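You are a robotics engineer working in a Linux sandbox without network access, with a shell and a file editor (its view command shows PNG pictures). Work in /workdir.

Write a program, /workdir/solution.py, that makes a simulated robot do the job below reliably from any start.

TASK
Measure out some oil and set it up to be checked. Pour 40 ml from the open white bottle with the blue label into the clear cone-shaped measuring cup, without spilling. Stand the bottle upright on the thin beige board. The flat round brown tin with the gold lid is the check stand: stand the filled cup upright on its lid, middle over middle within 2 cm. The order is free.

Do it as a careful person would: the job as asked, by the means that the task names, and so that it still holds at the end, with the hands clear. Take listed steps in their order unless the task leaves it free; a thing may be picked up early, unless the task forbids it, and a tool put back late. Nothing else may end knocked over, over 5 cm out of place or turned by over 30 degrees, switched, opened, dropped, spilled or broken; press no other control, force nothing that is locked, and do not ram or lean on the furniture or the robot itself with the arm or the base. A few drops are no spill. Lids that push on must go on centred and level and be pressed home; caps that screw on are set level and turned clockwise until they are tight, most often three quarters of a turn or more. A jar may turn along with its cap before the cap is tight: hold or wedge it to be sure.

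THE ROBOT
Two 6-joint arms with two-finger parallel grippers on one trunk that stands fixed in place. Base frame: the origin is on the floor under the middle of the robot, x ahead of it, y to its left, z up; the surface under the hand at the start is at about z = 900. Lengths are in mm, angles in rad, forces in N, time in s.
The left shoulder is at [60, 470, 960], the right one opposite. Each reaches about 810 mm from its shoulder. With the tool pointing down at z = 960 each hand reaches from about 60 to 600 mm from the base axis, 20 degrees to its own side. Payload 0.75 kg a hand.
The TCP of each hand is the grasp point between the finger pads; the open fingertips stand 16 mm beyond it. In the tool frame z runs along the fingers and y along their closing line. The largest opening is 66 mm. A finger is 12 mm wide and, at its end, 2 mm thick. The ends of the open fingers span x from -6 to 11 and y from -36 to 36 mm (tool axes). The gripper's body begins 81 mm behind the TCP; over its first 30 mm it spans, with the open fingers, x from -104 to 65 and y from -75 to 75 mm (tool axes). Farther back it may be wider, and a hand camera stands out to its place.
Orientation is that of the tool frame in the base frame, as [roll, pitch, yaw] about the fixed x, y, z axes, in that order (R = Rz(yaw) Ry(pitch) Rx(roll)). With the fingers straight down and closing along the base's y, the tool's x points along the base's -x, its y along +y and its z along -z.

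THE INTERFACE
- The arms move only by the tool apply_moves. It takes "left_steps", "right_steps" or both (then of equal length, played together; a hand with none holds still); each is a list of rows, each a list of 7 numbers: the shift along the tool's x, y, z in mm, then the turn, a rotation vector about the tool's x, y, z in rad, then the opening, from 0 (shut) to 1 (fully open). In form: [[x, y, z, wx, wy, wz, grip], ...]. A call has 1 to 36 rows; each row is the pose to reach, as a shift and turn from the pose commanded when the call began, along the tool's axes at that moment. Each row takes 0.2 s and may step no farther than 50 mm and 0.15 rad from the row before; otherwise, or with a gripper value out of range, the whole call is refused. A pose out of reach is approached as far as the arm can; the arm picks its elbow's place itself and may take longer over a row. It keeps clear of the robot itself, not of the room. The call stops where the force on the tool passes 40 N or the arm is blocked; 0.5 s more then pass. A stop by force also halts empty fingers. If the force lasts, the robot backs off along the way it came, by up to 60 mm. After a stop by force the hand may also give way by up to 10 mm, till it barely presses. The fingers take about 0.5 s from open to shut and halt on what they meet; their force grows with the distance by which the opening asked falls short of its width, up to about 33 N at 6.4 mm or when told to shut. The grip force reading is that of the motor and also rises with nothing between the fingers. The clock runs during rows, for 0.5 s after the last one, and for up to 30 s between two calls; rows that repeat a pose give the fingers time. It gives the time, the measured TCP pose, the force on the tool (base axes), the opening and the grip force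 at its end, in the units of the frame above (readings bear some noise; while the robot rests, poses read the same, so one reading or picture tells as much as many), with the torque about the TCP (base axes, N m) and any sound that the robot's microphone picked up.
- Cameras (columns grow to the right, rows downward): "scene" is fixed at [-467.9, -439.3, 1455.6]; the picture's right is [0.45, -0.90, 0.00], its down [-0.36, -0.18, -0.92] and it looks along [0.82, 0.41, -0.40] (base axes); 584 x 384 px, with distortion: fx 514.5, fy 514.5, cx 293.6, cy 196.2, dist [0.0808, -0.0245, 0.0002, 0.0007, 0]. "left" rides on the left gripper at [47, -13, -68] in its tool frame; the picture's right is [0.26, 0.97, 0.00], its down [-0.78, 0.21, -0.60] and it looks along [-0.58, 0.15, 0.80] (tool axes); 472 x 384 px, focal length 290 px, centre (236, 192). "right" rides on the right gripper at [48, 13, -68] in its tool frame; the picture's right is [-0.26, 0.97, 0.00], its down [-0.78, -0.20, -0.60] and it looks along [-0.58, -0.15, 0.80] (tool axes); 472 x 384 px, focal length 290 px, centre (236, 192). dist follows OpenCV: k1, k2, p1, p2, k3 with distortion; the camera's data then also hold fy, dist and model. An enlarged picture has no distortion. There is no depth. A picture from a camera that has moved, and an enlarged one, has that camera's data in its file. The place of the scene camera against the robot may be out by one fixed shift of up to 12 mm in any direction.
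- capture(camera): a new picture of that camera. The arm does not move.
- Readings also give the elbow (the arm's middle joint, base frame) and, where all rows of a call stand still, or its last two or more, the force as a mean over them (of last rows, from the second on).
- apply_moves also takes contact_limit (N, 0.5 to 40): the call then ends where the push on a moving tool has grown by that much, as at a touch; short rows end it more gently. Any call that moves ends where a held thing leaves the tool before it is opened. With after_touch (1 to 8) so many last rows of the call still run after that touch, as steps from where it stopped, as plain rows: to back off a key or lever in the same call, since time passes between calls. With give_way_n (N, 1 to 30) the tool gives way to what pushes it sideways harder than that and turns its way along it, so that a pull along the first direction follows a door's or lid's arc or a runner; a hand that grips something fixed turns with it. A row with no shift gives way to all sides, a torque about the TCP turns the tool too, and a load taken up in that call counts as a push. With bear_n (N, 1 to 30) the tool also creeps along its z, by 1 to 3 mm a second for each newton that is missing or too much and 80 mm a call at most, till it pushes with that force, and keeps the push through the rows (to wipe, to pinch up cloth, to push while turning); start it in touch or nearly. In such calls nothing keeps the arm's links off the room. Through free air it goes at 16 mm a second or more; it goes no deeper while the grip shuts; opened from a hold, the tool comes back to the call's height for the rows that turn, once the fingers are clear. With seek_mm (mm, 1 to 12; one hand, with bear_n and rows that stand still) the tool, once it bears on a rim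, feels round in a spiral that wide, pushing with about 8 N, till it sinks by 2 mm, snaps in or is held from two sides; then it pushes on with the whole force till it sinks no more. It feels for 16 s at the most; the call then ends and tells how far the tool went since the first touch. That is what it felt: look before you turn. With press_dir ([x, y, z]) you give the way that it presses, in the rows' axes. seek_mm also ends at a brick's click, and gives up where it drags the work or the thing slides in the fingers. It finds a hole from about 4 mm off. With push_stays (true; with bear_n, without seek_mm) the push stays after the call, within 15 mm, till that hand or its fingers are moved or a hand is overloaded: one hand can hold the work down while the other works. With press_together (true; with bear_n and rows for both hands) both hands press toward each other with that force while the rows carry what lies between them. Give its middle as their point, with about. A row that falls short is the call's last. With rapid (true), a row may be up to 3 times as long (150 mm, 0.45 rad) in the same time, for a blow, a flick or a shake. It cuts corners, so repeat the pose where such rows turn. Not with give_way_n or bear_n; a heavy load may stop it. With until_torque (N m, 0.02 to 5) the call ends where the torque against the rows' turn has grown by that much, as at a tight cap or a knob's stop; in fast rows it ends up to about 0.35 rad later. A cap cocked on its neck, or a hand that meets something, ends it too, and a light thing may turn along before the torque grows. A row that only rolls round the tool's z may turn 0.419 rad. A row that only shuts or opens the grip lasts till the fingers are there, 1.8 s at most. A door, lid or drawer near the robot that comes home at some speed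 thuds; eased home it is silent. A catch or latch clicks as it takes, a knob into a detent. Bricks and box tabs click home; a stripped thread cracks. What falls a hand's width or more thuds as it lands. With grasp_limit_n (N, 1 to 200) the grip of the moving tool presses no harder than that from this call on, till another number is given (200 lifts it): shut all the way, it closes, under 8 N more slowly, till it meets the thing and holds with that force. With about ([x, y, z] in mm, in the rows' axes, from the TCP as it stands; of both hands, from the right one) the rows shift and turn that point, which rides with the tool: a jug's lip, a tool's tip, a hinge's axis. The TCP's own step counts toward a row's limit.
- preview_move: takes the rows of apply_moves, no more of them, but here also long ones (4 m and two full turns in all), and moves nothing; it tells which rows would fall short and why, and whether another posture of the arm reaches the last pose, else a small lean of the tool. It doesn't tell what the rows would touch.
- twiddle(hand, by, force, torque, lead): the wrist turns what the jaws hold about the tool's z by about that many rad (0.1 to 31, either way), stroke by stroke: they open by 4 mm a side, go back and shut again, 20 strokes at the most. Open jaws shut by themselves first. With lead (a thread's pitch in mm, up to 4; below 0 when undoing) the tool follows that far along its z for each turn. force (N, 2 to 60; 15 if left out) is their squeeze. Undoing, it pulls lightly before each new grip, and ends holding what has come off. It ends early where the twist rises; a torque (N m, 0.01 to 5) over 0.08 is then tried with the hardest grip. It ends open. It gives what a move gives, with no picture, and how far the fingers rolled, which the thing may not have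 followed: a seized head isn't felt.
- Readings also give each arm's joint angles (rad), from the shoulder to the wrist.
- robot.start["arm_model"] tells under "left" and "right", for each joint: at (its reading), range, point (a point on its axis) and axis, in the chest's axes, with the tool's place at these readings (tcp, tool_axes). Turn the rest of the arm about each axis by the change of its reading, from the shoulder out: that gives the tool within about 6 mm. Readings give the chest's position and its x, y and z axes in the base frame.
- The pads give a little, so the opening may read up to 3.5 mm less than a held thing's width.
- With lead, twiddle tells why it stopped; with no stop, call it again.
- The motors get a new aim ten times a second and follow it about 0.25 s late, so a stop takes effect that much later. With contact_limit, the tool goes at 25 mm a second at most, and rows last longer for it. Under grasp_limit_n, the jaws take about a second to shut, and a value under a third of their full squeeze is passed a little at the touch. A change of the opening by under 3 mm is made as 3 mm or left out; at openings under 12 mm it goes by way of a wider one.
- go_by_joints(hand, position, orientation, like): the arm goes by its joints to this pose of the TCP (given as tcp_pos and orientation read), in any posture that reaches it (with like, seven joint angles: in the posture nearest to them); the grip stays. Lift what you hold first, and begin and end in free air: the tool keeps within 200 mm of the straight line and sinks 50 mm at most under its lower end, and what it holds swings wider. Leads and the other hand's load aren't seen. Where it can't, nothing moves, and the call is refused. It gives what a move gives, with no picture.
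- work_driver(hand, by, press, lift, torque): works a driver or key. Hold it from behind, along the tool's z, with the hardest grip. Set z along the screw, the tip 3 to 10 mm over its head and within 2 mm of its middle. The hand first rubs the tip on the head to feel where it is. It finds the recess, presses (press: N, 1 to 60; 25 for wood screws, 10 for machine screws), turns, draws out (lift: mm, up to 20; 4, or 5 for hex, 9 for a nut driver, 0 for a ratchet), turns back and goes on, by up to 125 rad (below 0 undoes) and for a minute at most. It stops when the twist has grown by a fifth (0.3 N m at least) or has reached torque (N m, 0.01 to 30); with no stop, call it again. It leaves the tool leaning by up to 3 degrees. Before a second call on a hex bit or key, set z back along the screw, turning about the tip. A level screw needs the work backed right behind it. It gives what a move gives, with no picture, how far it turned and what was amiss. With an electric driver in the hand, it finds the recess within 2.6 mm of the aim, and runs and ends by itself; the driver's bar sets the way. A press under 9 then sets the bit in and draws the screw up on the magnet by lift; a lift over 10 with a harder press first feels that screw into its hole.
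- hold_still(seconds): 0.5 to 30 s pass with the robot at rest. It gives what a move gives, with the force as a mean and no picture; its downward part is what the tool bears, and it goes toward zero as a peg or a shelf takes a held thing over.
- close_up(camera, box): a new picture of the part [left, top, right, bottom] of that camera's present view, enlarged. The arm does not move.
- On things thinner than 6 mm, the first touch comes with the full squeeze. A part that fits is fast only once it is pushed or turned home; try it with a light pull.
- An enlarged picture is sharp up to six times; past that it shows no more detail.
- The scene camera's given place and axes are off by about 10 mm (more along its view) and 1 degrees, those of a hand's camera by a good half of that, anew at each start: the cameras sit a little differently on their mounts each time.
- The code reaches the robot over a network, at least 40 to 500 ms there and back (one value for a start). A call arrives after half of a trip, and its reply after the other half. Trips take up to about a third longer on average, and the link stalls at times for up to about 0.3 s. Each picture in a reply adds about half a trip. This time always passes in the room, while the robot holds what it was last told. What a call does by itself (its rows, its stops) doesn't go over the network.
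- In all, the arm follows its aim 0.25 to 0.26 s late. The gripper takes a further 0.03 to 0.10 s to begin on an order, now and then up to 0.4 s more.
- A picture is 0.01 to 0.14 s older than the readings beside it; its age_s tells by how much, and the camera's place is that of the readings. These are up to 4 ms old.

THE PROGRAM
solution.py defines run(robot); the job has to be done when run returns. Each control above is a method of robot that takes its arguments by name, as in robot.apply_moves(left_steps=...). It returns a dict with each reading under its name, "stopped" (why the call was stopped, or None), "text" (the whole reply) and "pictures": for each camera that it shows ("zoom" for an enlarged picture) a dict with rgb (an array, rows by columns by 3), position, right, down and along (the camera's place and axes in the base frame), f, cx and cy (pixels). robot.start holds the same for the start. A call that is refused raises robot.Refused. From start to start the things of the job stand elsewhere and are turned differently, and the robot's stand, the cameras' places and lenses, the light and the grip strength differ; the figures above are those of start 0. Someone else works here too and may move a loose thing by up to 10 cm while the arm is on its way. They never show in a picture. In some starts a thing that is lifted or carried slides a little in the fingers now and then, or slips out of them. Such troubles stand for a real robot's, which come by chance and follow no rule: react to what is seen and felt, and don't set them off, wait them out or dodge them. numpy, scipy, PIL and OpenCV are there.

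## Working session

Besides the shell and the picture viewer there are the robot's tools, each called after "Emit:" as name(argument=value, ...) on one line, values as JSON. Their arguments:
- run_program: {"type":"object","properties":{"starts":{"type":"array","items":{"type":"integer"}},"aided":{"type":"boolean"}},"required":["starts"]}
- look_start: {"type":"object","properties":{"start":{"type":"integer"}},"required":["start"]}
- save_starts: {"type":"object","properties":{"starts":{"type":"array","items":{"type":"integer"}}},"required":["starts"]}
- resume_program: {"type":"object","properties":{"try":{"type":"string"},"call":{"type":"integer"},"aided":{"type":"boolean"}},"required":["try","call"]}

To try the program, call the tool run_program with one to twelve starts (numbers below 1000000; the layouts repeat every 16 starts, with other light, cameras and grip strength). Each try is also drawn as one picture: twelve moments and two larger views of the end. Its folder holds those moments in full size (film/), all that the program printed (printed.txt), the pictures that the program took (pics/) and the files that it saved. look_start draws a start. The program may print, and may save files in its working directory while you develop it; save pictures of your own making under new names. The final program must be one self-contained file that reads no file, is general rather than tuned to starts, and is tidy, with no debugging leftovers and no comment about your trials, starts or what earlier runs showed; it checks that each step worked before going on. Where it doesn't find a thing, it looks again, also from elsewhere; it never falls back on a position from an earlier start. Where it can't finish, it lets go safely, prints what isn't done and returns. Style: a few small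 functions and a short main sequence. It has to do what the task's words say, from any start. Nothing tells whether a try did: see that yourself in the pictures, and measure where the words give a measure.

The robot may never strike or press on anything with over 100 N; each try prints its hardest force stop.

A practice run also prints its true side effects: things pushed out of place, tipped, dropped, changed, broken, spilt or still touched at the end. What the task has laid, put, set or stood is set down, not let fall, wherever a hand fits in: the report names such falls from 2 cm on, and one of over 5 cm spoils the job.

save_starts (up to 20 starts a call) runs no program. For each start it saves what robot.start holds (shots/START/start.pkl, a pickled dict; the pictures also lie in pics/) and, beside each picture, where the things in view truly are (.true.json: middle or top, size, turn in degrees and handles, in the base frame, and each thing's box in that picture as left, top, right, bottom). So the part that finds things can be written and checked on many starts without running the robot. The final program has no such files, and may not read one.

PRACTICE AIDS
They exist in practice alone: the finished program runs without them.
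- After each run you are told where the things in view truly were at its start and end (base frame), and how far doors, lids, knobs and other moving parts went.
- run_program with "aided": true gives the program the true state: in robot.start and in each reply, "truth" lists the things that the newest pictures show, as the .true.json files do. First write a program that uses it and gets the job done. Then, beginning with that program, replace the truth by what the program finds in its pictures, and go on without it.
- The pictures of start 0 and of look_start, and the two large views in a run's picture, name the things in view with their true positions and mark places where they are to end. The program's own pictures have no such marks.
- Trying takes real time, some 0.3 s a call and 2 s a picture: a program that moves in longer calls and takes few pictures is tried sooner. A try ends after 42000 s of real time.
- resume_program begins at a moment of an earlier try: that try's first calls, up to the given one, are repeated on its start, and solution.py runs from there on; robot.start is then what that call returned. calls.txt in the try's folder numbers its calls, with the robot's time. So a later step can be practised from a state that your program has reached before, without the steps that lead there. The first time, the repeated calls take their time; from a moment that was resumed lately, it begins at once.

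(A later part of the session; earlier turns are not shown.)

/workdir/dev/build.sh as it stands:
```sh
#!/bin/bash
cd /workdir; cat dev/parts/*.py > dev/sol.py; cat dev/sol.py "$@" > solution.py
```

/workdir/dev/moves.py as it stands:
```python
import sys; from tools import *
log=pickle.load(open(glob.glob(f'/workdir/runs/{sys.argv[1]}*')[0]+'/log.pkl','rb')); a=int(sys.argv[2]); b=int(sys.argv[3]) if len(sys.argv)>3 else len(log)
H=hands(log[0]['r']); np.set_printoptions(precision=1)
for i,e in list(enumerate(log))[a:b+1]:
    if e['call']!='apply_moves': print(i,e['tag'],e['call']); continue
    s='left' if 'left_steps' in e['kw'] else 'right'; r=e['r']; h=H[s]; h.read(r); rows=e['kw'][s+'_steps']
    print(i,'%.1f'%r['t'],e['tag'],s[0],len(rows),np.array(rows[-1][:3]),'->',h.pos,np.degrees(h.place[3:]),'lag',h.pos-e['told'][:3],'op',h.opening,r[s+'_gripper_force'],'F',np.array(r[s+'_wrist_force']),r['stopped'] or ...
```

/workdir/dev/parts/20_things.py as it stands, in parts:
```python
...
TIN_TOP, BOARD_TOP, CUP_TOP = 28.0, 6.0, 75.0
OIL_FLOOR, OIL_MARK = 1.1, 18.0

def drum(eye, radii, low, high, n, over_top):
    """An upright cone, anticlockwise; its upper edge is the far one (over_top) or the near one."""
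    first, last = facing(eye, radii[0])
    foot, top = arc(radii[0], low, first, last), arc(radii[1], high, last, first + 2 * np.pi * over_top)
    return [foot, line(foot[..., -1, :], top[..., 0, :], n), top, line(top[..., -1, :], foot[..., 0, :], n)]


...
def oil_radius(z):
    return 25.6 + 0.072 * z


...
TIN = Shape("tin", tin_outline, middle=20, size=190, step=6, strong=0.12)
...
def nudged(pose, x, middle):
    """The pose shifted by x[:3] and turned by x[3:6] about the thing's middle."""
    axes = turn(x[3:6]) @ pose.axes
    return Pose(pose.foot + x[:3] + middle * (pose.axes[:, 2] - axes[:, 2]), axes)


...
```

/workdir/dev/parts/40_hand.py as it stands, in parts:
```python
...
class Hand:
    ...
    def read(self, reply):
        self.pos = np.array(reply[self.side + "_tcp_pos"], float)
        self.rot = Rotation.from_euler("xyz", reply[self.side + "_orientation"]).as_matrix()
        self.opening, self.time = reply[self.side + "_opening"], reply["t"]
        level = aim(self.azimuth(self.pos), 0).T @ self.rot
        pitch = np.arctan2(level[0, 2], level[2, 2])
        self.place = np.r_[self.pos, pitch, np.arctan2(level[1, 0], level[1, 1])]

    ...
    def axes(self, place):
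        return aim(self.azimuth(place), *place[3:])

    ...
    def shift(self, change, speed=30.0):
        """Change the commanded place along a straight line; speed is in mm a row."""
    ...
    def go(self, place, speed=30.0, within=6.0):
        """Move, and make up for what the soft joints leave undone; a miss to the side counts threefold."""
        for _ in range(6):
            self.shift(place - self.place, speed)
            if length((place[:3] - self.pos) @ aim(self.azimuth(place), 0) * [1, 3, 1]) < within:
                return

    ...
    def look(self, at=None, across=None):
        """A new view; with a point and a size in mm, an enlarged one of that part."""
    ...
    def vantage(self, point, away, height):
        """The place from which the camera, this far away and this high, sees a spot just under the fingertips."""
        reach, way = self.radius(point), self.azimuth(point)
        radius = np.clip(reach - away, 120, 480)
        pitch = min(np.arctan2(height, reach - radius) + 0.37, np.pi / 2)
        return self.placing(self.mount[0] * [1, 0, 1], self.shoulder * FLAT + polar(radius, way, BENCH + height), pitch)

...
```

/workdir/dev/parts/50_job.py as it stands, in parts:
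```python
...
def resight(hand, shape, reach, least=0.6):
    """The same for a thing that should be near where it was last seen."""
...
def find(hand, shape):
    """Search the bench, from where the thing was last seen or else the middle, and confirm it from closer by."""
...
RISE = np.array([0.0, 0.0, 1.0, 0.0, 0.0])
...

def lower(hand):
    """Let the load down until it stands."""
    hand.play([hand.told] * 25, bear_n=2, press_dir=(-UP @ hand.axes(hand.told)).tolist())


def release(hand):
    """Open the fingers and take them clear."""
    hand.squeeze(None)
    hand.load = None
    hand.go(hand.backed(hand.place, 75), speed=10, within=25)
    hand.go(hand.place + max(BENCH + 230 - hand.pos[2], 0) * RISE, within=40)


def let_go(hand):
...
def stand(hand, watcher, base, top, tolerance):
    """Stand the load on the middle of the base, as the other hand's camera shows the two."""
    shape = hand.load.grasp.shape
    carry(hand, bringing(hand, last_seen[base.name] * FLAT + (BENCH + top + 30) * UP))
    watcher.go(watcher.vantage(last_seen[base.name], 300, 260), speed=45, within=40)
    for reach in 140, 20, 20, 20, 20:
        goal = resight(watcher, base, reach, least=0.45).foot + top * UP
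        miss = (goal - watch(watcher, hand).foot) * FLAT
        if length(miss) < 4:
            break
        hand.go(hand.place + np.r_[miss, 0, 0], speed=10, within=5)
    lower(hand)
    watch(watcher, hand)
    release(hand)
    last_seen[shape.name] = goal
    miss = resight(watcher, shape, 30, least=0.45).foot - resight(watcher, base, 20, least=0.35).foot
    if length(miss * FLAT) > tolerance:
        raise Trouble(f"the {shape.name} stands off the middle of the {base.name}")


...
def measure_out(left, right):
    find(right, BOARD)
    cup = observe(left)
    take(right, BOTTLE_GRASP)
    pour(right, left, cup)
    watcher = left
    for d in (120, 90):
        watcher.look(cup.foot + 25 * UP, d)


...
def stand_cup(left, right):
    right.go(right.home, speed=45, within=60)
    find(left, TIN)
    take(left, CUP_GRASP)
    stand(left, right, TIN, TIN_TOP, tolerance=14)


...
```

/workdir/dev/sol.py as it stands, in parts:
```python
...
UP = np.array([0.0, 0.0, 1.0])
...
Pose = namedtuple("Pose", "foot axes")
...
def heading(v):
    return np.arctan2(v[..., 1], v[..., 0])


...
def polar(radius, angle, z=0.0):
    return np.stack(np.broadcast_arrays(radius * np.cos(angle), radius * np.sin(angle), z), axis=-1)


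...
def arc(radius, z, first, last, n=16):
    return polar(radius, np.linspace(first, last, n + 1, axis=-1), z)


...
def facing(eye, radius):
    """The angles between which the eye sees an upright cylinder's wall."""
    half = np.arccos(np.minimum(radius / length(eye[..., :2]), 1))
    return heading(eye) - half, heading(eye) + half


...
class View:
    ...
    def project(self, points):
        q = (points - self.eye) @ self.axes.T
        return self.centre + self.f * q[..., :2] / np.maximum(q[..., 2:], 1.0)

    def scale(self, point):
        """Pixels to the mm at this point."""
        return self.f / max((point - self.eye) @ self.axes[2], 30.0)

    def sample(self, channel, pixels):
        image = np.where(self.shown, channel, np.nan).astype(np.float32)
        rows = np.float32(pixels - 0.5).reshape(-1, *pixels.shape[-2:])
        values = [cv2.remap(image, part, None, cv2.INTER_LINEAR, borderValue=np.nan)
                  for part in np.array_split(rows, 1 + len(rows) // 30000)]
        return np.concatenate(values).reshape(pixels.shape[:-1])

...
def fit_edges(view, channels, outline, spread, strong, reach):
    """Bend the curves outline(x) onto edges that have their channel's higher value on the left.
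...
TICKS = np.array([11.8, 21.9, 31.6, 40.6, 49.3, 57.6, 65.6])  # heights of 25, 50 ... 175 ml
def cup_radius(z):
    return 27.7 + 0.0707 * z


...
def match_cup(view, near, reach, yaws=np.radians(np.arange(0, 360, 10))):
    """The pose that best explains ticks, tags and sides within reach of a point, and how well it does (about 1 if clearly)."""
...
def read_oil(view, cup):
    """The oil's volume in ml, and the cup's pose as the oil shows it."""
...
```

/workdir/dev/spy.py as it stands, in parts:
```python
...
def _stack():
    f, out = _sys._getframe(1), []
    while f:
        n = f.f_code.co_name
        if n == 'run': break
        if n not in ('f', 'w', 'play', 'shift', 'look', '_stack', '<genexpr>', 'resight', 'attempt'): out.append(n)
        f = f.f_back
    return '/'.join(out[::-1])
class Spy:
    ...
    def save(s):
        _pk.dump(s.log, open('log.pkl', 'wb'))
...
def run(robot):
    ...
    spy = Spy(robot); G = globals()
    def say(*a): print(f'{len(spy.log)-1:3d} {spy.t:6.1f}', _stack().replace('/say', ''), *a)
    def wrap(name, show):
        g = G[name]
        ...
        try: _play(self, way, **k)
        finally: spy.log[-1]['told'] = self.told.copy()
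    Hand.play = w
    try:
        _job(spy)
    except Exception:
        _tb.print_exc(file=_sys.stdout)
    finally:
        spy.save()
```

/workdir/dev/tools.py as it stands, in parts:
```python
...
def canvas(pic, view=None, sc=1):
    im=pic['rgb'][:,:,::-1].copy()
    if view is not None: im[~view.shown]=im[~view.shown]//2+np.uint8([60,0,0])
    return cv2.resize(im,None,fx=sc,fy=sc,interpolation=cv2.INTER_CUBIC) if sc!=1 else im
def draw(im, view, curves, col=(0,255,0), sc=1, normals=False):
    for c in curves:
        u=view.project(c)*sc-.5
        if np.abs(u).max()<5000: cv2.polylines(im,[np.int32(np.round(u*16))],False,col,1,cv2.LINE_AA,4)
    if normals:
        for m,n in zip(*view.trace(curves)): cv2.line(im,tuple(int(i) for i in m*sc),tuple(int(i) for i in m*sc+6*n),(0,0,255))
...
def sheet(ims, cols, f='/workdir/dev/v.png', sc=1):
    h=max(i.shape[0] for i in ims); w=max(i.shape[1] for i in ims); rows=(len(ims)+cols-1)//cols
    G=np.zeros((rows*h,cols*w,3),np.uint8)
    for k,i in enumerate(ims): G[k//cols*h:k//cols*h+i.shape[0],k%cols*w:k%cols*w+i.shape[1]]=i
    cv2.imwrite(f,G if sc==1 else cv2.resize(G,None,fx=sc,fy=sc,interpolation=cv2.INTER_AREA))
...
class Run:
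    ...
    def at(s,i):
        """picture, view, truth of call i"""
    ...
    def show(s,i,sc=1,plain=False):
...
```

View /workdir/dev/v.png

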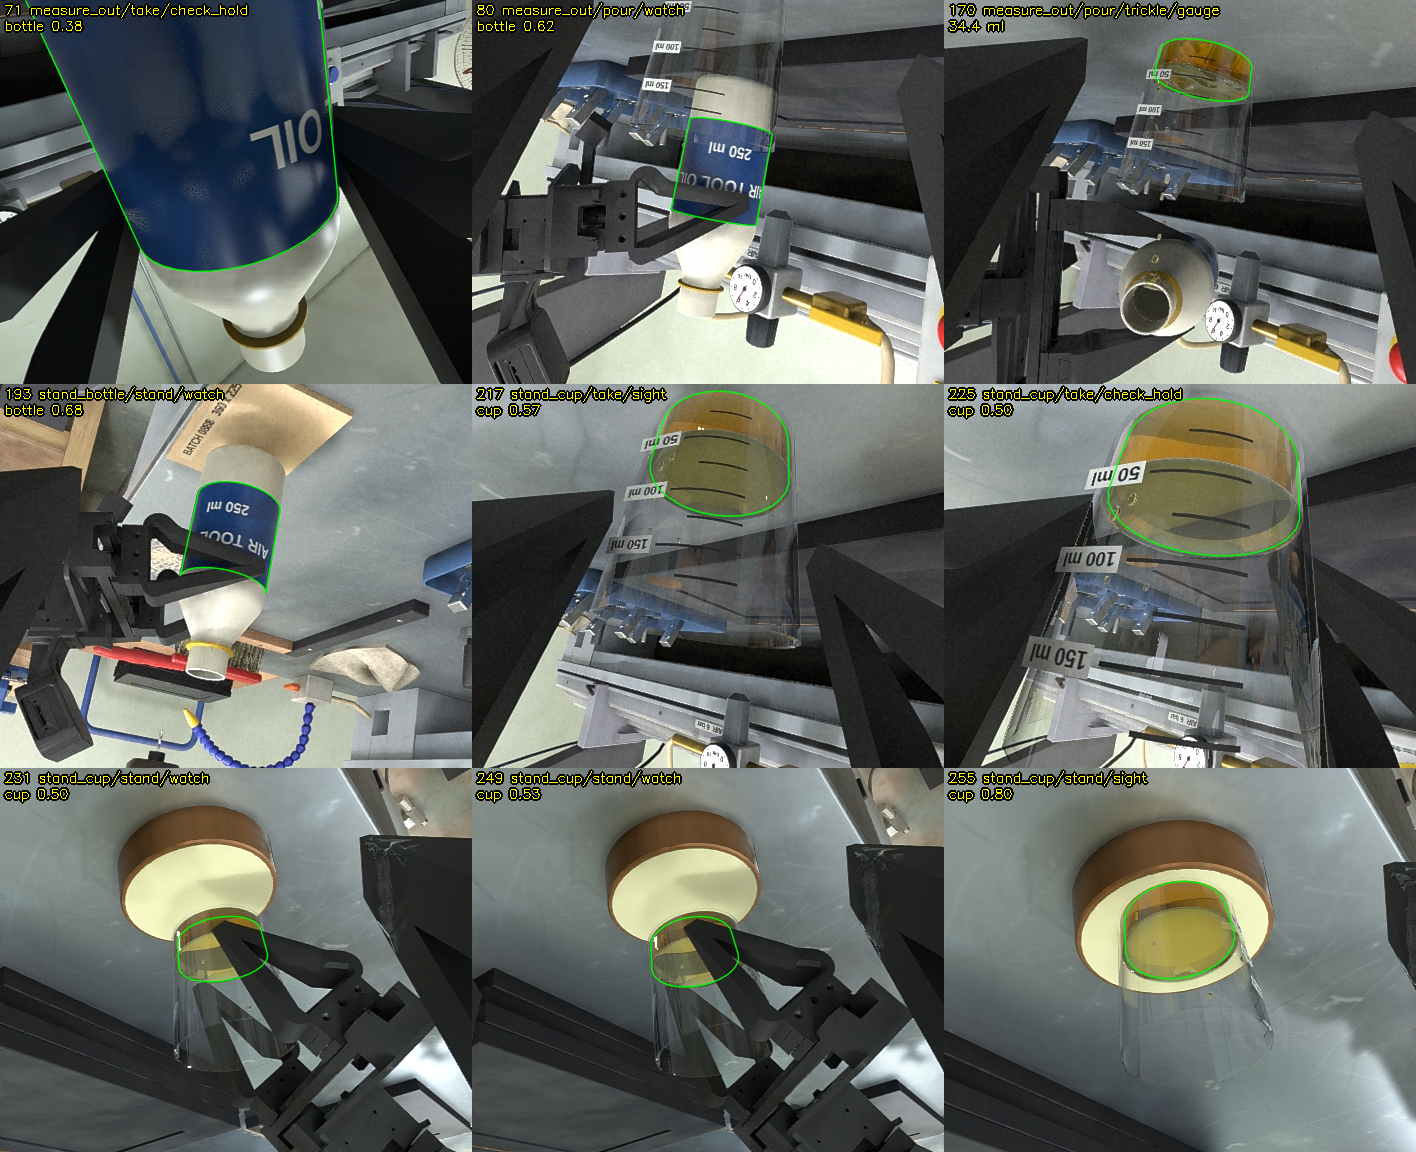

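```bash
cd /workdir/dev; cat > t.py <<'E'
from tools import *
from scipy.optimize import minimize
R=Run('016'); ims=[]
def tickfit(v,cup):
    dark=-v.light; sc=v.scale(cup.foot+38*UP)
    ridge=cv2.GaussianBlur(dark,(0,0),0.25*sc)-cv2.GaussianBlur(dark,(0,0),0.9*sc)
    cs=[arc(cup_radius(z),z,-0.62,-0.25 if k%2==0 else -0.08,10) for k,z in enumerate(TICKS)]
    P=np.vstack(cs)
    def f(x):
        p=nudged(cup,x*[1,1,1,.01,.01,.01],38)
        return -np.nansum(np.clip(v.sample(ridge,v.project(p.foot+P@p.axes.T)[None]),-.1,.25))+0.02*np.sum((x/[6,6,3,1.5,1.5,3])**2)
    best=min((minimize(f,np.random.default_rng(k).normal(size=6)*.7*(k>0),method='Powell') for k in range(12)),key=lambda r:r.fun)
    return nudged(cup,best.x*[1,1,1,.01,.01,.01],38),cs
cup0=Pose(*R.log[76]['fits'][0][1])
for i in (177,180,181,217,225):
    pic,v,T=R.at(i)
    near=cup0.foot if i<200 else R.log[i]['fits'][0][1][0]
    cup,s=match_cup(v,near,6,np.radians(-199+np.arange(-10,11,5)))
    cup,cs=tickfit(v,cup)
    red,green,blue=np.moveaxis(v.rgb,2,0); warm=(red-blue)/(red+green+blue+30); amber=(red-green)/(np.abs(red-blue)+15)*np.clip(warm/.08,0,1)
    def out(x):
        eye=(v.eye-cup.foot)@cup.axes; lo,hi=1.1+x[0],18+x[1]; r=oil_radius(lo)+x[2],oil_radius(hi)+x[2]
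        a,b=facing(eye,26); off=polar(x[3],heading(eye)+np.pi/2)
        return [cup.foot+(c+off)@cup.axes.T for c in [*drum(eye,r,lo,hi,4,True),arc(r[1],hi,b-.3,a+.3,28)]]
    x,sh=fit_edges(v,[warm]*4+[amber],out,np.array([3,3,3,3.]),.08,3*v.scale(cup.foot))
    ml,p=read_oil(v,cup)
    print(i,'score %.2f'%s,cup.foot,'floor %.2f level %.2f dr %.2f off %.2f share %.2f'%(1.1+x[0],18+x[1],x[2],x[3],sh),'by ticks %.1f'%np.interp(18+x[1],np.r_[1.1,TICKS],25*np.arange(8)),'read_oil %.1f'%ml,p.foot-cup.foot)
    if i in (181,225):
        im=canvas(pic,None,1.5); draw(im,v,[cup.foot+c@cup.axes.T for c in cs],(0,0,255),1.5); draw(im,v,out(x),(0,255,0),1.5); ims+=[canvas(pic,None,1.5)[:400,100:650],im[:400,100:650]]
sheet(ims,2)
E
python t.py
```

```text
177 score 0.73 [461.86 -40.25 893.56] floor 0.34 level 17.13 dr -0.34 off 2.14 share 0.81 by ticks 38.2 read_oil 39.9 [ 0.59 -4.35 -3.48]
180 score 0.90 [458.68 -43.12 893.74] floor 0.47 level 17.22 dr 0.26 off -1.46 share 0.71 by ticks 38.4 read_oil 39.9 [ 3.75 -1.09 -3.47]
181 score 0.84 [458.2  -42.74 894.63] floor 0.93 level 17.65 dr 1.25 off -0.79 share 0.63 by ticks 39.5 read_oil 38.7 [-1.83  3.89  0.28]
217 score 0.83 [460.31 -43.56 897.85] floor 0.24 level 17.50 dr 0.42 off 0.15 share 0.65 by ticks 39.1 read_oil 38.8 [-0.58  0.22 -1.97]
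225 score 0.74 [462.78 -45.31 937.04] floor 0.64 level 17.76 dr 0.63 off -0.17 share 0.62 by ticks 39.8 read_oil 38.5 [-0.71  1.1  -0.97]
```

View /workdir/dev/v.png

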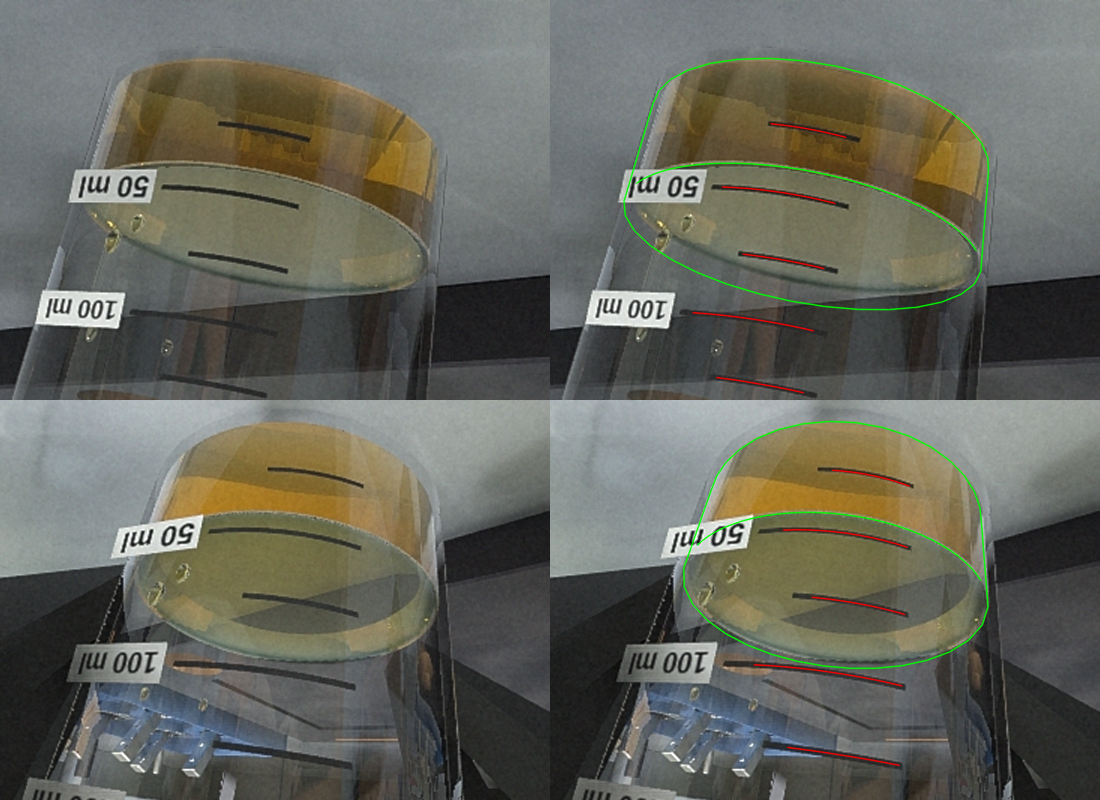

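```bash
cd /workdir/dev; python - <<'E'
from tools import *
R=Run('016')
for i in (80,84,120,158,168,177):
    while R.log[i]['call']!='close_up': i+=1
    pic,v,T=R.at(i); print(i,T['oil bottle'],R.H['right'].place)
ims=[R.show(i,plain=True)[:,100:370] for i in (84 if R.log[84]['call']=='close_up' else 85,156,158,160,168)]
sheet(ims,5)
E
python moves.py 016 76 86 | cut -c1-170
```

```text
80 {'name': 'oil bottle', 'centre': [546.0, -121.0, 1002.0], 'size': [60.0, 60.0, 158.0], 'yaw': -140.0, 'tilt': 1, 'foot_top_z': [922.0, 1082.0]} [ 549.4 -123.1 1009.2    0.2   -0. ]
84 {'name': 'oil bottle', 'centre': [514.0, -102.0, 1017.0], 'size': [60.0, 60.0, 158.0], 'yaw': -129.0, 'tilt': 50, 'foot_top_z': [940.0, 1094.0]} [ 512.3   -98.3  1020.2     0.2    -0.87]
120 {'name': 'oil bottle', 'centre': [513.0, -104.0, 1024.0], 'size': [60.0, 60.0, 158.0], 'yaw': -128.0, 'tilt': 67, 'foot_top_z': [962.0, 1087.0]} [ 510.1   -99.2  1025.1     0.19   -1.18]
158 {'name': 'oil bottle', 'centre': [513.0, -104.0, 1031.0], 'size': [60.0, 60.0, 158.0], 'yaw': -128.0, 'tilt': 86, 'foot_top_z': [989.0, 1073.0]} [ 509.1   -98.9  1029.1     0.18   -1.52]
168 {'name': 'oil bottle', 'centre': [513.0, -105.0, 1032.0], 'size': [60.0, 60.0, 158.0], 'yaw': -129.0, 'tilt': 88, 'foot_top_z': [993.0, 1071.0]} [ 509.9  -100.1  1030.      0.18   -1.55]
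177 {'name': 'oil bottle', 'centre': [513.0, -104.0, 1032.0], 'size': [60.0, 60.0, 158.0], 'yaw': -128.0, 'tilt': 81, 'foot_top_z': [984.0, 1080.0]} [ 509.9   -99.8  1030.5     0.18   -1.42]
76 measure_out/pour/sight close_up
77 118.5 measure_out/pour/carry/go r 1 [ 0.3  0.  -1.7] -> [ 549.5 -122.9 1009.8] [11.5 -0.1] lag [  0.1  -1.2 -28.5] op 55.2 30.8 F [-2.3 -3.4  1.4]  
78 119.5 measure_out/pour/carry/go r 1 [ 0.9  0.5 -1.9] -> [ 549.4 -123.1 1009.2] [11.6 -0. ] lag [  2.   -0.6 -28.6] op 55.2 30.3 F [7.2 2.8 1.9]  
79 measure_out/pour/check_hold capture
80 measure_out/pour/watch close_up
81 122.0 measure_out/pour/go r 2 [-8.8 -0.8 -9.1] -> [ 545.8 -125.5 1004.3] [12.5  0.1] lag [  3.8   2.  -43.9] op 55.2 31.2 F [15.3 10.  -8.3]  
82 123.3 measure_out/pour/go r 2 [-14.5  -0.9  -5.7] -> [ 542.9 -127.  1016.5] [12.2  0.4] lag [  2.6   3.  -47. ] op 55.2 31.0 F [11.   8.2 -9.2]  
83 126.5 measure_out/pour/go r 12 [-1.3 42.6 -9. ] -> [ 512.3  -98.3 1020.2] [ 11.4 -49.9] lag [  3.7   2.  -46.4] op 55.2 30.4 F [15.9 11.1 -4.6]  
84 measure_out/pour/gauge close_up
85 128.1 measure_out/pour/trickle r 1 [0. 0. 0.] -> [ 511.6  -98.1 1020.4] [ 11.4 -50.7] lag [  3.    2.2 -46.2] op 55.2 31.2 F [12.   9.4 -6.1]  
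86 measure_out/pour/trickle/gauge close_up
```

View /workdir/dev/v.png

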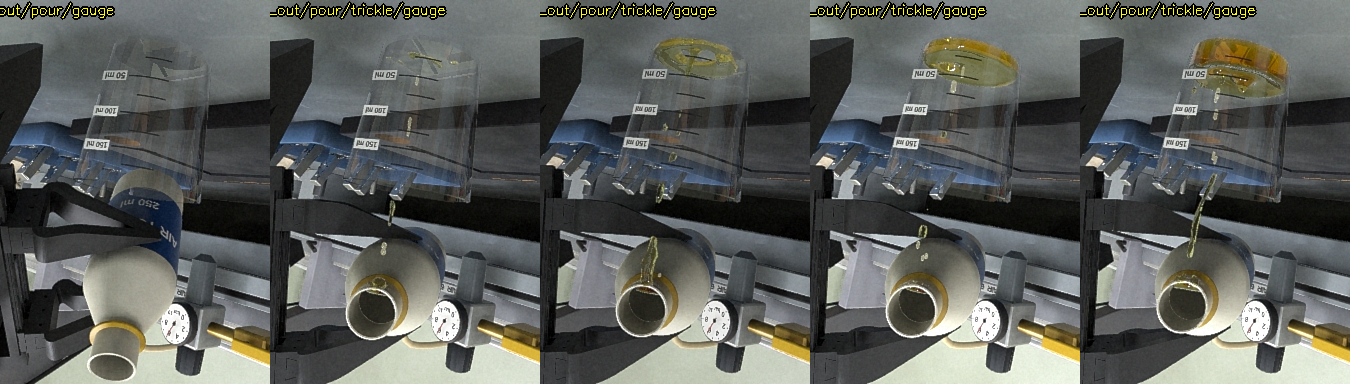

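```bash
cd /workdir/dev; python - <<'E'
from tools import *
R=Run('016'); ims=[]
for i in (249,251,255,211):
    pic,v,T=R.at(i); r,g,b=np.moveaxis(v.rgb,2,0)
    row=[canvas(pic)]+[cv2.cvtColor(np.uint8(np.clip(c,0,1)*255),cv2.COLOR_GRAY2BGR) for c in (v.warm*2.5+.2,np.log((r+25)/(b+25))*.8+.2)]
    ims+=[x[20:270,100:350] for x in row]
sheet(ims,6)
E
```

```text
(no output)
```

View /workdir/dev/v.png

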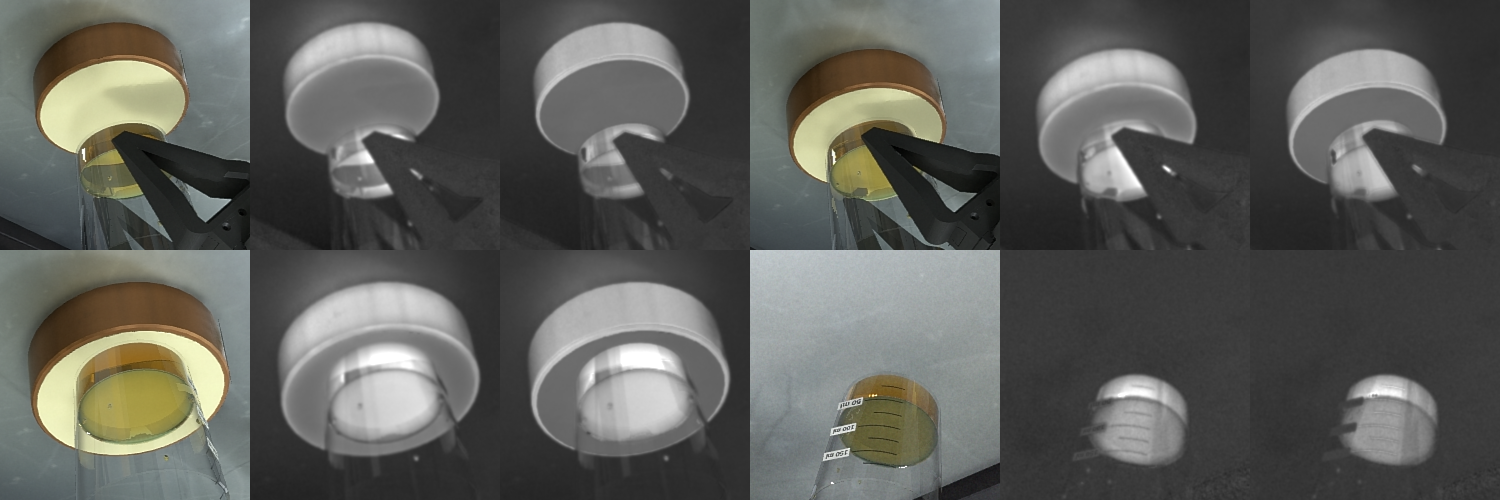

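```bash
cd /workdir; python - <<'E'
p='dev/parts/20_things.py'; s=open(p).read()
s=s.replace("OIL_FLOOR, OIL_MARK = 1.1, 18.0","OIL_FLOOR, OIL_MARK = 0.6, 17.7").replace("25.6 + 0.072","25.9 + 0.072")
open(p,'w').write(s)
p='dev/parts/50_job.py'; s=open(p).read()
a=s.index("def lower(hand)"); b=s.index("def release")
s=s[:a]+'''def lower(hand):
    """Let the load down in short steps, until the hand no longer follows."""
    slack, deepest = 40, hand.pos[2] - 70
    while slack > 0 and hand.pos[2] > deepest:
        before = hand.pos[2]
        hand.shift(-4 * RISE)
        sunk = before - hand.pos[2]
        slack = 12 if sunk > 2.8 else slack - (4 - sunk)
        hand.look()
    hand.shift(8 * RISE)


'''+s[b:]
s=s.replace('''    find(left, TIN)
''','''    left.go(left.vantage(find(left, TIN), 150, 140), within=15)
    resight(left, TIN, 25)
''')
s=s.replace("    for reach in 140, 20, 20, 20, 20:","    for reach in 140, 20, 20:")
s=s.replace('''    watcher = left
    for d in (120, 90):
        watcher.look(cup.foot + 25 * UP, d)
''','''    left.look(cup.foot + 25 * UP, 110)
''')
open(p,'w').write(s)
p='dev/spy.py'; s=open(p).read()
s=s.replace("    def say(*a): print(f'{len(spy.log)-1:3d} {spy.t:6.1f}', _stack().replace('/say', ''), *a)\n","    out = open('detail.txt', 'w')\n    def print(*a, file=out): __builtins__['print'](*a, file=file) if isinstance(__builtins__, dict) else __builtins__.print(*a, file=file)\n    G['print'] = lambda *a: (print(len(spy.log) - 1, *a), print(len(spy.log) - 1, *a, file=_sys.stdout))\n")
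s=s.replace("        spy.save()","        spy.save(); out.close()")
open(p,'w').write(s)
E
dev/build.sh dev/spy.py; python -c "import solution"
```

```text
(no output)
```

Emit:
run_program(starts=[1,2,3,13], aided=true)

```text
start 1: the program ran to its end; ended at 303 s after 288 calls; force stops 0; side effects: none; picture: runs/017_start1/film.png
truly, at the start (base frame, mm): oil bottle middle [428.0, -139.0, 979.0], turned -135.0 degrees; measuring cup middle [393.0, -36.0, 938.0], turned -120.0 degrees; batch board middle [332.0, -409.0, 903.0], turned 63.0 degrees; wax tin middle [365.0, 156.0, 914.0], turned -15.0 degrees; lid middle [300.0, -130.0, 908.0], turned -90.0 degrees; hinge arm middle [547.0, -329.0, 940.0], turned to -0.0 degrees (shut 0.0, open 100.0); hinge arm middle [547.0, -411.0, 940.0], turned to -0.0 degrees (shut 0.0, open 100.0); cup hinge middle [565.0, -328.0, 910.0], turned -88.0 degrees; door panel middle [644.0, 328.0, 963.0], turned -90.0 degrees; hinge arm middle [625.0, -329.0, 940.0], turned to -0.0 degrees (shut 0.0, open 100.0); door panel middle [644.0, 331.0, 945.0], turned -91.0 degrees; cup hinge middle [565.0, -412.0, 910.0], turned -93.0 degrees; door panel middle [645.0, 337.0, 927.0], turned -89.0 degrees
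truly, at the end (base frame, mm): oil bottle middle [334.0, -388.0, 985.0], turned -148.0 degrees; measuring cup middle [358.0, 162.0, 966.0], turned -106.0 degrees; batch board middle [332.0, -409.0, 903.0], turned 63.0 degrees; wax tin middle [365.0, 156.0, 914.0], turned -15.0 degrees; lid middle [300.0, -130.0, 908.0], turned -90.0 degrees; door panel middle [644.0, 328.0, 963.0], turned -90.0 degrees; door panel middle [644.0, 331.0, 945.0], turned -91.0 degrees; door panel middle [645.0, 337.0, 927.0], turned -89.0 degrees; door panel middle [645.0, 340.0, 909.0], turned -90.0 degrees; bored door panel middle [640.0, -65.0, 909.0], turned -89.0 degrees; hinge arm middle [547.0, -329.0, 940.0], turned to -0.0 degrees (shut 0.0, open 100.0)
truly, parts that move: hinge arm turns from 0 (shut) to 100 (open) degrees: -0 at the start, -0 to -0 on the way, -0 at the end; hinge arm turns from 0 (shut) to 100 (open) degrees: -0 at the start, -0 to -0 on the way, -0 at the end; hinge arm turns from 0 (shut) to 100 (open) degrees: -0 at the start, -0 to -0 on the way, -0 at the end; hinge arm turns from 0 (shut) to 100 (open) degrees: -0 at the start, -0 to -0 on the way, -0 at the end; hinge arm turns from 0 (shut) to 100 (open) degrees: -0 at the start, -0 to -0 on the way, -0 at the end; hinge arm turns from 0 (shut) to 100 (open) degrees: -0 at the start, -0 to -0 on the way, -0 at the end; drill bit turns from 0 (shut) to 360 (open) degrees: 0 at the start, 0 to 0 on the way, 0 at the end; drill head slides from 0 (shut) to 192 (open) mm: -0 at the start, -0 to -0 on the way, -0 at the end
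146 The cup holds 42 ml.
205 Trouble: the cup is no longer where it was.

start 2: the program ran to its end; ended at 378 s after 456 calls; force stops 1, the hardest at 40 N; side effects: none; picture: runs/017_start2/film.png
truly, at the start (base frame, mm): oil bottle middle [389.0, -113.0, 979.0], turned -142.0 degrees; measuring cup middle [296.0, 20.0, 938.0], turned -25.0 degrees; batch board middle [404.0, -356.0, 903.0], turned 101.0 degrees; wax tin middle [417.0, 285.0, 914.0], turned 27.0 degrees; lid middle [300.0, -80.0, 908.0], turned -90.0 degrees; door panel middle [644.0, 378.0, 963.0], turned -90.0 degrees; second cup bit middle [395.0, 859.0, 1102.0], turned to 0.0 degrees (shut 0.0, open 360.0); door panel middle [644.0, 381.0, 945.0], turned -91.0 degrees; hinge arm middle [547.0, -279.0, 940.0], turned to -0.0 degrees (shut 0.0, open 100.0); door panel middle [645.0, 387.0, 927.0], turned -89.0 degrees; second boring head middle [394.0, 859.0, 1290.0], slid to -0.0 (shut 0.0, open 192.0); door panel middle [645.0, 390.0, 909.0], turned -90.0 degrees; cup hinge middle [565.0, -278.0, 910.0], turned -88.0 degrees; hinge arm middle [547.0, -361.0, 940.0], turned to -0.0 degrees (shut 0.0, open 100.0)
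truly, at the end (base frame, mm): oil bottle middle [412.0, -352.0, 985.0], turned -169.0 degrees; measuring cup middle [452.0, 274.0, 966.0], turned 34.0 degrees; batch board middle [404.0, -356.0, 903.0], turned 100.0 degrees; wax tin middle [413.0, 286.0, 914.0], turned 30.0 degrees; lid middle [300.0, -80.0, 908.0], turned -90.0 degrees; hinge arm middle [547.0, -279.0, 940.0], turned to -0.0 degrees (shut 0.0, open 100.0)
truly, parts that move: second cup bit turns from 0 (shut) to 360 (open) degrees: 0 at the start, 0 to 0 on the way, 0 at the end; hinge arm turns from 0 (shut) to 100 (open) degrees: -0 at the start, -0 to -0 on the way, -0 at the end; second boring head slides from 0 (shut) to 192 (open) mm: -0 at the start, -0 to -0 on the way, -0 at the end; hinge arm turns from 0 (shut) to 100 (open) degrees: -0 at the start, -0 to -0 on the way, -0 at the end; hinge arm turns from 0 (shut) to 100 (open) degrees: -0 at the start, -0 to -0 on the way, -0 at the end; hinge arm turns from 0 (shut) to 100 (open) degrees: -0 at the start, -0 to -0 on the way, -0 at the end; hinge arm turns from 0 (shut) to 100 (open) degrees: -0 at the start, -0 to -0 on the way, -0 at the end; emergency stop button slides from 0 (shut) to 12 (open) mm: 0 at the start, 0 to 0 on the way, 0 at the end
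151 The cup holds 40 ml.
276 Trouble: the cup stands off the middle of the tin.
364 Trouble: the cup stands off the middle of the tin.
387 Trouble: the left arm stopped: stopped in row 3 (left hand): the force on the tool passed its limit at 40 N (the readings are from after the stop); the commanded pose is now the measured one.
445 Trouble: the cup is not to be seen.
456 Not done: stand_cup

start 3: the program ran to its end; ended at 116 s after 74 calls; force stops 0; side effects: none; picture: runs/017_start3/film.png
truly, at the start (base frame, mm): oil bottle middle [468.0, -79.0, 979.0], turned 35.0 degrees; measuring cup middle [428.0, 58.0, 938.0], turned 98.0 degrees; batch board middle [304.0, -324.0, 903.0], turned -56.0 degrees; wax tin middle [306.0, 75.0, 914.0], turned 144.0 degrees; lid middle [300.0, -130.0, 908.0], turned -90.0 degrees; second cup bit middle [395.0, 809.0, 1102.0], turned to 0.0 degrees (shut 0.0, open 360.0); second boring head middle [394.0, 809.0, 1290.0], slid to -0.0 (shut 0.0, open 192.0); second depth wheel middle [349.0, 809.0, 1398.0], turned to 180.0 degrees (shut 0.0, open 180.0); hinge arm middle [547.0, -329.0, 940.0], turned to -0.0 degrees (shut 0.0, open 100.0); door panel middle [644.0, 328.0, 963.0], turned -90.0 degrees; door panel middle [644.0, 331.0, 945.0], turned -91.0 degrees; door panel middle [645.0, 337.0, 927.0], turned -89.0 degrees
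truly, at the end (base frame, mm): oil bottle middle [468.0, -79.0, 979.0], turned 35.0 degrees; measuring cup middle [428.0, 58.0, 938.0], turned 98.0 degrees; batch board middle [304.0, -324.0, 903.0], turned -56.0 degrees; wax tin middle [306.0, 75.0, 914.0], turned 144.0 degrees; lid middle [300.0, -130.0, 908.0], turned -90.0 degrees; hinge arm middle [547.0, -329.0, 940.0], turned to -0.0 degrees (shut 0.0, open 100.0); hinge arm middle [547.0, -411.0, 940.0], turned to -0.0 degrees (shut 0.0, open 100.0); door panel middle [644.0, 328.0, 963.0], turned -90.0 degrees; door panel middle [644.0, 331.0, 945.0], turned -91.0 degrees; cup hinge middle [565.0, -328.0, 910.0], turned -88.0 degrees; cup hinge middle [565.0, -412.0, 910.0], turned -93.0 degrees; door panel middle [645.0, 337.0, 927.0], turned -89.0 degrees; door panel middle [645.0, 340.0, 909.0], turned -90.0 degrees
truly, parts that move: second cup bit turns from 0 (shut) to 360 (open) degrees: 0 at the start, 0 to 0 on the way, 0 at the end; second boring head slides from 0 (shut) to 192 (open) mm: -0 at the start, -0 to -0 on the way, -0 at the end; second depth wheel turns from 0 (shut) to 180 (open) degrees: 180 at the start, 180 to 180 on the way, 180 at the end; hinge arm turns from 0 (shut) to 100 (open) degrees: -0 at the start, -0 to -0 on the way, -0 at the end; hinge arm turns from 0 (shut) to 100 (open) degrees: -0 at the start, -0 to -0 on the way, -0 at the end; hinge arm turns from 0 (shut) to 100 (open) degrees: -0 at the start, -0 to -0 on the way, -0 at the end; hinge arm turns from 0 (shut) to 100 (open) degrees: -0 at the start, -0 to -0 on the way, -0 at the end; hinge arm turns from 0 (shut) to 100 (open) degrees: -0 at the start, -0 to -0 on the way, -0 at the end
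15 Trouble: the cup is no longer where it was.
35 Trouble: the cup is no longer where it was.
52 Trouble: the cup is no longer where it was.
68 Trouble: the cup is no longer where it was.
74 Not done: measure_out

start 13: the program ran to its end; ended at 157 s after 115 calls; force stops 0; side effects: none; picture: runs/017_start13/film.png
truly, at the start (base frame, mm): oil bottle middle [301.0, -227.0, 979.0], turned -46.0 degrees; measuring cup middle [299.0, -51.0, 938.0], turned -35.0 degrees; batch board middle [374.0, -354.0, 903.0], turned 168.0 degrees; wax tin middle [355.0, 156.0, 914.0], turned 56.0 degrees; lid middle [300.0, -130.0, 908.0], turned -90.0 degrees; hinge arm middle [547.0, -329.0, 940.0], turned to -0.0 degrees (shut 0.0, open 100.0); hinge arm middle [547.0, -411.0, 940.0], turned to -0.0 degrees (shut 0.0, open 100.0); cup hinge middle [565.0, -328.0, 910.0], turned -88.0 degrees; door panel middle [644.0, 328.0, 963.0], turned -90.0 degrees; hinge arm middle [625.0, -329.0, 940.0], turned to -0.0 degrees (shut 0.0, open 100.0); cup hinge middle [565.0, -412.0, 910.0], turned -93.0 degrees; door panel middle [644.0, 331.0, 945.0], turned -91.0 degrees; door panel middle [645.0, 337.0, 927.0], turned -89.0 degrees
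truly, at the end (base frame, mm): oil bottle middle [302.0, -227.0, 979.0], turned -43.0 degrees; measuring cup middle [299.0, -51.0, 938.0], turned -35.0 degrees; batch board middle [374.0, -354.0, 903.0], turned 168.0 degrees; wax tin middle [355.0, 156.0, 914.0], turned 56.0 degrees; lid middle [300.0, -130.0, 908.0], turned -90.0 degrees; hinge arm middle [547.0, -411.0, 940.0], turned to -0.0 degrees (shut 0.0, open 100.0); hinge arm middle [547.0, -329.0, 940.0], turned to -0.0 degrees (shut 0.0, open 100.0); cup hinge middle [565.0, -412.0, 910.0], turned -93.0 degrees; cup hinge middle [565.0, -328.0, 910.0], turned -88.0 degrees; drill bit middle [395.0, -800.0, 1119.0], turned to 0.0 degrees (shut 0.0, open 360.0); hinge arm middle [625.0, -412.0, 940.0], turned to -0.0 degrees (shut 0.0, open 100.0); hinge arm middle [625.0, -329.0, 940.0], turned to -0.0 degrees (shut 0.0, open 100.0)
truly, parts that move: hinge arm turns from 0 (shut) to 100 (open) degrees: -0 at the start, -0 to -0 on the way, -0 at the end; hinge arm turns from 0 (shut) to 100 (open) degrees: -0 at the start, -0 to -0 on the way, -0 at the end; hinge arm turns from 0 (shut) to 100 (open) degrees: -0 at the start, -0 to -0 on the way, -0 at the end; hinge arm turns from 0 (shut) to 100 (open) degrees: -0 at the start, -0 to -0 on the way, -0 at the end; drill bit turns from 0 (shut) to 360 (open) degrees: 0 at the start, 0 to 0 on the way, 0 at the end; hinge arm turns from 0 (shut) to 100 (open) degrees: -0 at the start, -0 to -0 on the way, -0 at the end; drill head slides from 0 (shut) to 192 (open) mm: -0 at the start, -0 to -0 on the way, -0 at the end; third depth wheel turns from 0 (shut) to 180 (open) degrees: 180 at the start, 180 to 180 on the way, 180 at the end
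12 Trouble: the cup is no longer where it was.
41 Trouble: the bottle is no longer where it was.
91 Trouble: the bottle is not to be seen.
109 Trouble: the cup is no longer where it was.
115 Not done: measure_out
```

```bash
cd /workdir; cat > dev/det.sh <<'E'
#!/bin/bash
# det.sh RUN from to
awk -v a=$2 -v b=$3 '$1>=a && $1<=b && !/ oil 0.0 /' /workdir/runs/$1*/detail.txt | sed -E 's/measure_out\//M\//; s/stand_bottle\//B\//; s/stand_cup\//C\//; s/\/sight//; s/ +/ /g; s/^ ?([0-9]+) [0-9.]+ /\1 /; s/\[ /[/g'
E
chmod +x dev/det.sh; echo S3; dev/det.sh 017_start3 6 36; echo S13; dev/det.sh 017_start13 6 52;  echo S1; dev/det.sh 017_start1 150 290
```

```text
S3
6 M/find board 0.52 [290.7 -318.2 895.8] err [-13.3 5.8 -4.2] tilt 0.3
8 M/find board 1.00 [293.5 -321.5 896.2] err [-10.5 2.5 -3.8] tilt 1.7
10 M/observe/find cup 0.57 [419.3 72.6 898.6] err [-8.7 14.6 -1.4] tilt 3.0
12 M/observe/find cup 0.66 [425.8 66.7 893.3] err [-2.2 8.7 -6.7] tilt 0.5
15 M/observe cup 0.48 [433. 51.6 895.5] err [5. -6.4 -4.5] tilt 2.1
15 Trouble: the cup is no longer where it was.
23 M/find board 1.00 [290.5 -320. 897.2] err [-13.5 4. -2.8] tilt 1.7
25 M/find board 1.00 [293.6 -321.8 896. ] err [-10.4 2.2 -4. ] tilt 1.8
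27 M/observe/find cup 0.56 [428.8 63.8 887.4] err [0.8 5.8 -12.6] tilt 0.4
29 M/observe/find cup 0.74 [422.9 69.5 896.4] err [-5.1 11.5 -3.6] tilt 1.2
35 M/observe cup 0.51 [448.5 41.6 894.3] err [20.5 -16.4 -5.7] tilt 1.3
35 Trouble: the cup is no longer where it was.
S13
6 M/find board 1.00 [361.7 -335.9 901.2] err [-12.3 18.1 1.2] tilt 6.1
8 M/observe/find cup 0.73 [294.1 -40. 901.2] err [-4.9 11. 1.2] tilt 1.4
10 M/observe/find cup 0.72 [295.8 -45.2 900.5] err [-3.2 5.8 0.5] tilt 1.8
12 M/observe cup 0.56 [296.4 -55.4 895.1] err [-2.6 -4.4 -4.9] tilt 1.4
12 Trouble: the cup is no longer where it was.
20 M/find board 1.00 [361. -329.5 903.3] err [-13. 24.5 3.3] tilt 5.2
22 M/find board 1.00 [362.1 -334.9 902.5] err [-11.9 19.1 2.5] tilt 5.9
24 M/observe/find cup 0.64 [297.2 -44. 901.4] err [-1.8 7. 1.4] tilt 2.1
26 M/observe/find cup 0.69 [296.1 -45. 902.4] err [-2.9 6. 2.4] tilt 1.4
28 M/observe cup 0.62 [296. -53.9 905.6] err [-3. -2.9 5.6] tilt 2.9
30 M/take/find bottle 0.09 [556.6 74.8 902.8] err [255.6 301.8 2.8] tilt 0.1
32 M/take/find bottle 0.61 [283. -199.6 909.7] err [-18. 27.4 9.7] tilt 5.8
34 M/take/find bottle 0.61 [281.8 -212.2 906.5] err [-19.2 14.8 6.5] tilt 5.9
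36 M/take bottle 0.59 [298.8 -232.7 906.2] err [-2.2 -5.7 6.2] tilt 7.2
38 M/take bottle 0.55 [305.5 -238. 908. ] err [4.5 -11. 8. ] tilt 6.8
41 M/take bottle 0.29 [308.3 -238.2 908.3] err [6.3 -12.2 8.3] tilt 5.6
41 Trouble: the bottle is no longer where it was.
49 M/find board 1.00 [359.9 -329.9 906.2] err [-14.1 24.1 6.2] tilt 4.8
51 M/find board 1.00 [361.7 -335. 901.7] err [-12.3 19. 1.7] tilt 6.0
S1
154 B/stand board 0.83 [351.8 -390.7 879.9] err [19.8 18.3 -20.1] tilt 2.4
155 B/stand/watch bottle 0.59 [340.8 -371.4 909.3] err [25.8 5.6 -15.7] tilt 2.1
158 B/stand board 0.83 [351.7 -389.9 879. ] err [19.7 19.1 -21. ] tilt 2.3
159 B/stand/watch bottle 0.62 [353.1 -389.1 907.8] err [27.1 5.9 -16.2] tilt 2.0
183 B/stand/watch bottle 0.55 [357.4 -379.7 888. ] err [26.4 8.3 -16. ] tilt 1.8
187 B/stand bottle 0.75 [353.1 -370. 890.6] err [19.1 18. -15.4] tilt 2.3
188 B/stand board 0.85 [351.3 -390.1 879.5] err [19.3 18.9 -20.5] tilt 2.2
191 C/find tin 0.17 [513.1 -139.2 893.8] err [148.1 -295.2 -6.2] tilt 0.4
193 C/find tin 0.72 [375. 178.1 886. ] err [10. 22.1 -14. ] tilt 1.6
195 C/find tin 0.98 [373. 173.9 887.1] err [8. 17.9 -12.9] tilt 3.0
197 C tin 0.74 [369.2 165.6 891.6] err [4.2 9.6 -8.4] tilt 2.6
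199 C/take/find cup 0.78 [411.1 -19.5 877.6] err [18.1 16.5 -22.4] tilt 0.2
201 C/take/find cup 0.62 [405.3 -24.7 881.2] err [12.3 11.3 -18.8] tilt 0.6
203 C/take cup 0.68 [397.8 -32.7 887.4] err [4.8 3.3 -12.6] tilt 0.9
205 C/take cup 0.33 [394.2 -30.7 891.2] err [1.2 5.3 -8.8] tilt 1.1
205 Trouble: the cup is no longer where it was.
219 C/find tin 1.00 [376. 179.8 884.2] err [11. 23.8 -15.8] tilt 2.3
221 C/find tin 0.83 [373.5 173.8 887.5] err [8.5 17.8 -12.5] tilt 2.5
223 C tin 0.78 [369.2 165.4 891.4] err [4.2 9.4 -8.6] tilt 2.5
225 C/take/find cup 0.75 [410.4 -19.5 878.2] err [17.4 16.5 -21.8] tilt 0.2
227 C/take/find cup 0.68 [404.5 -23.8 882.1] err [11.5 12.2 -17.9] tilt 0.9
229 C/take cup 0.75 [397.4 -31.4 887.7] err [4.4 4.6 -12.3] tilt 0.5
231 C/take cup 0.38 [394.6 -30.5 891. ] err [1.6 5.5 -9. ] tilt 0.9
233 C/take cup 0.42 [394.2 -31.2 891.9] err [1.2 4.8 -8.1] tilt 1.4
239 C/take/check_hold cup 0.55 [393.6 -32.2 936.8] err [-0.4 5.8 -5.2] tilt 3.3
244 C/stand tin 0.76 [347.3 166. 900.2] err [-17.7 10. 0.2] tilt 3.9
245 C/stand/watch cup 0.55 [358.7 168.1 967.6] err [-11.3 4.1 2.6] tilt 10.4
248 C/stand tin 0.65 [346.1 164.3 900.7] err [-18.9 8.3 0.7] tilt 6.3
249 C/stand/watch cup 0.50 [348. 164.5 967.3] err [-11. 3.5 4.3] tilt 9.3
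283 C/stand/watch cup 0.42 [344.2 168.9 928.5] err [-13.8 6.9 0.5] tilt 2.0
287 C/stand cup 0.60 [344.6 168.8 930.4] err [-13.4 6.8 2.4] tilt 4.1
288 C/stand tin 0.63 [346.4 163.4 900.6] err [-18.6 7.4 0.6] tilt 6.4
```

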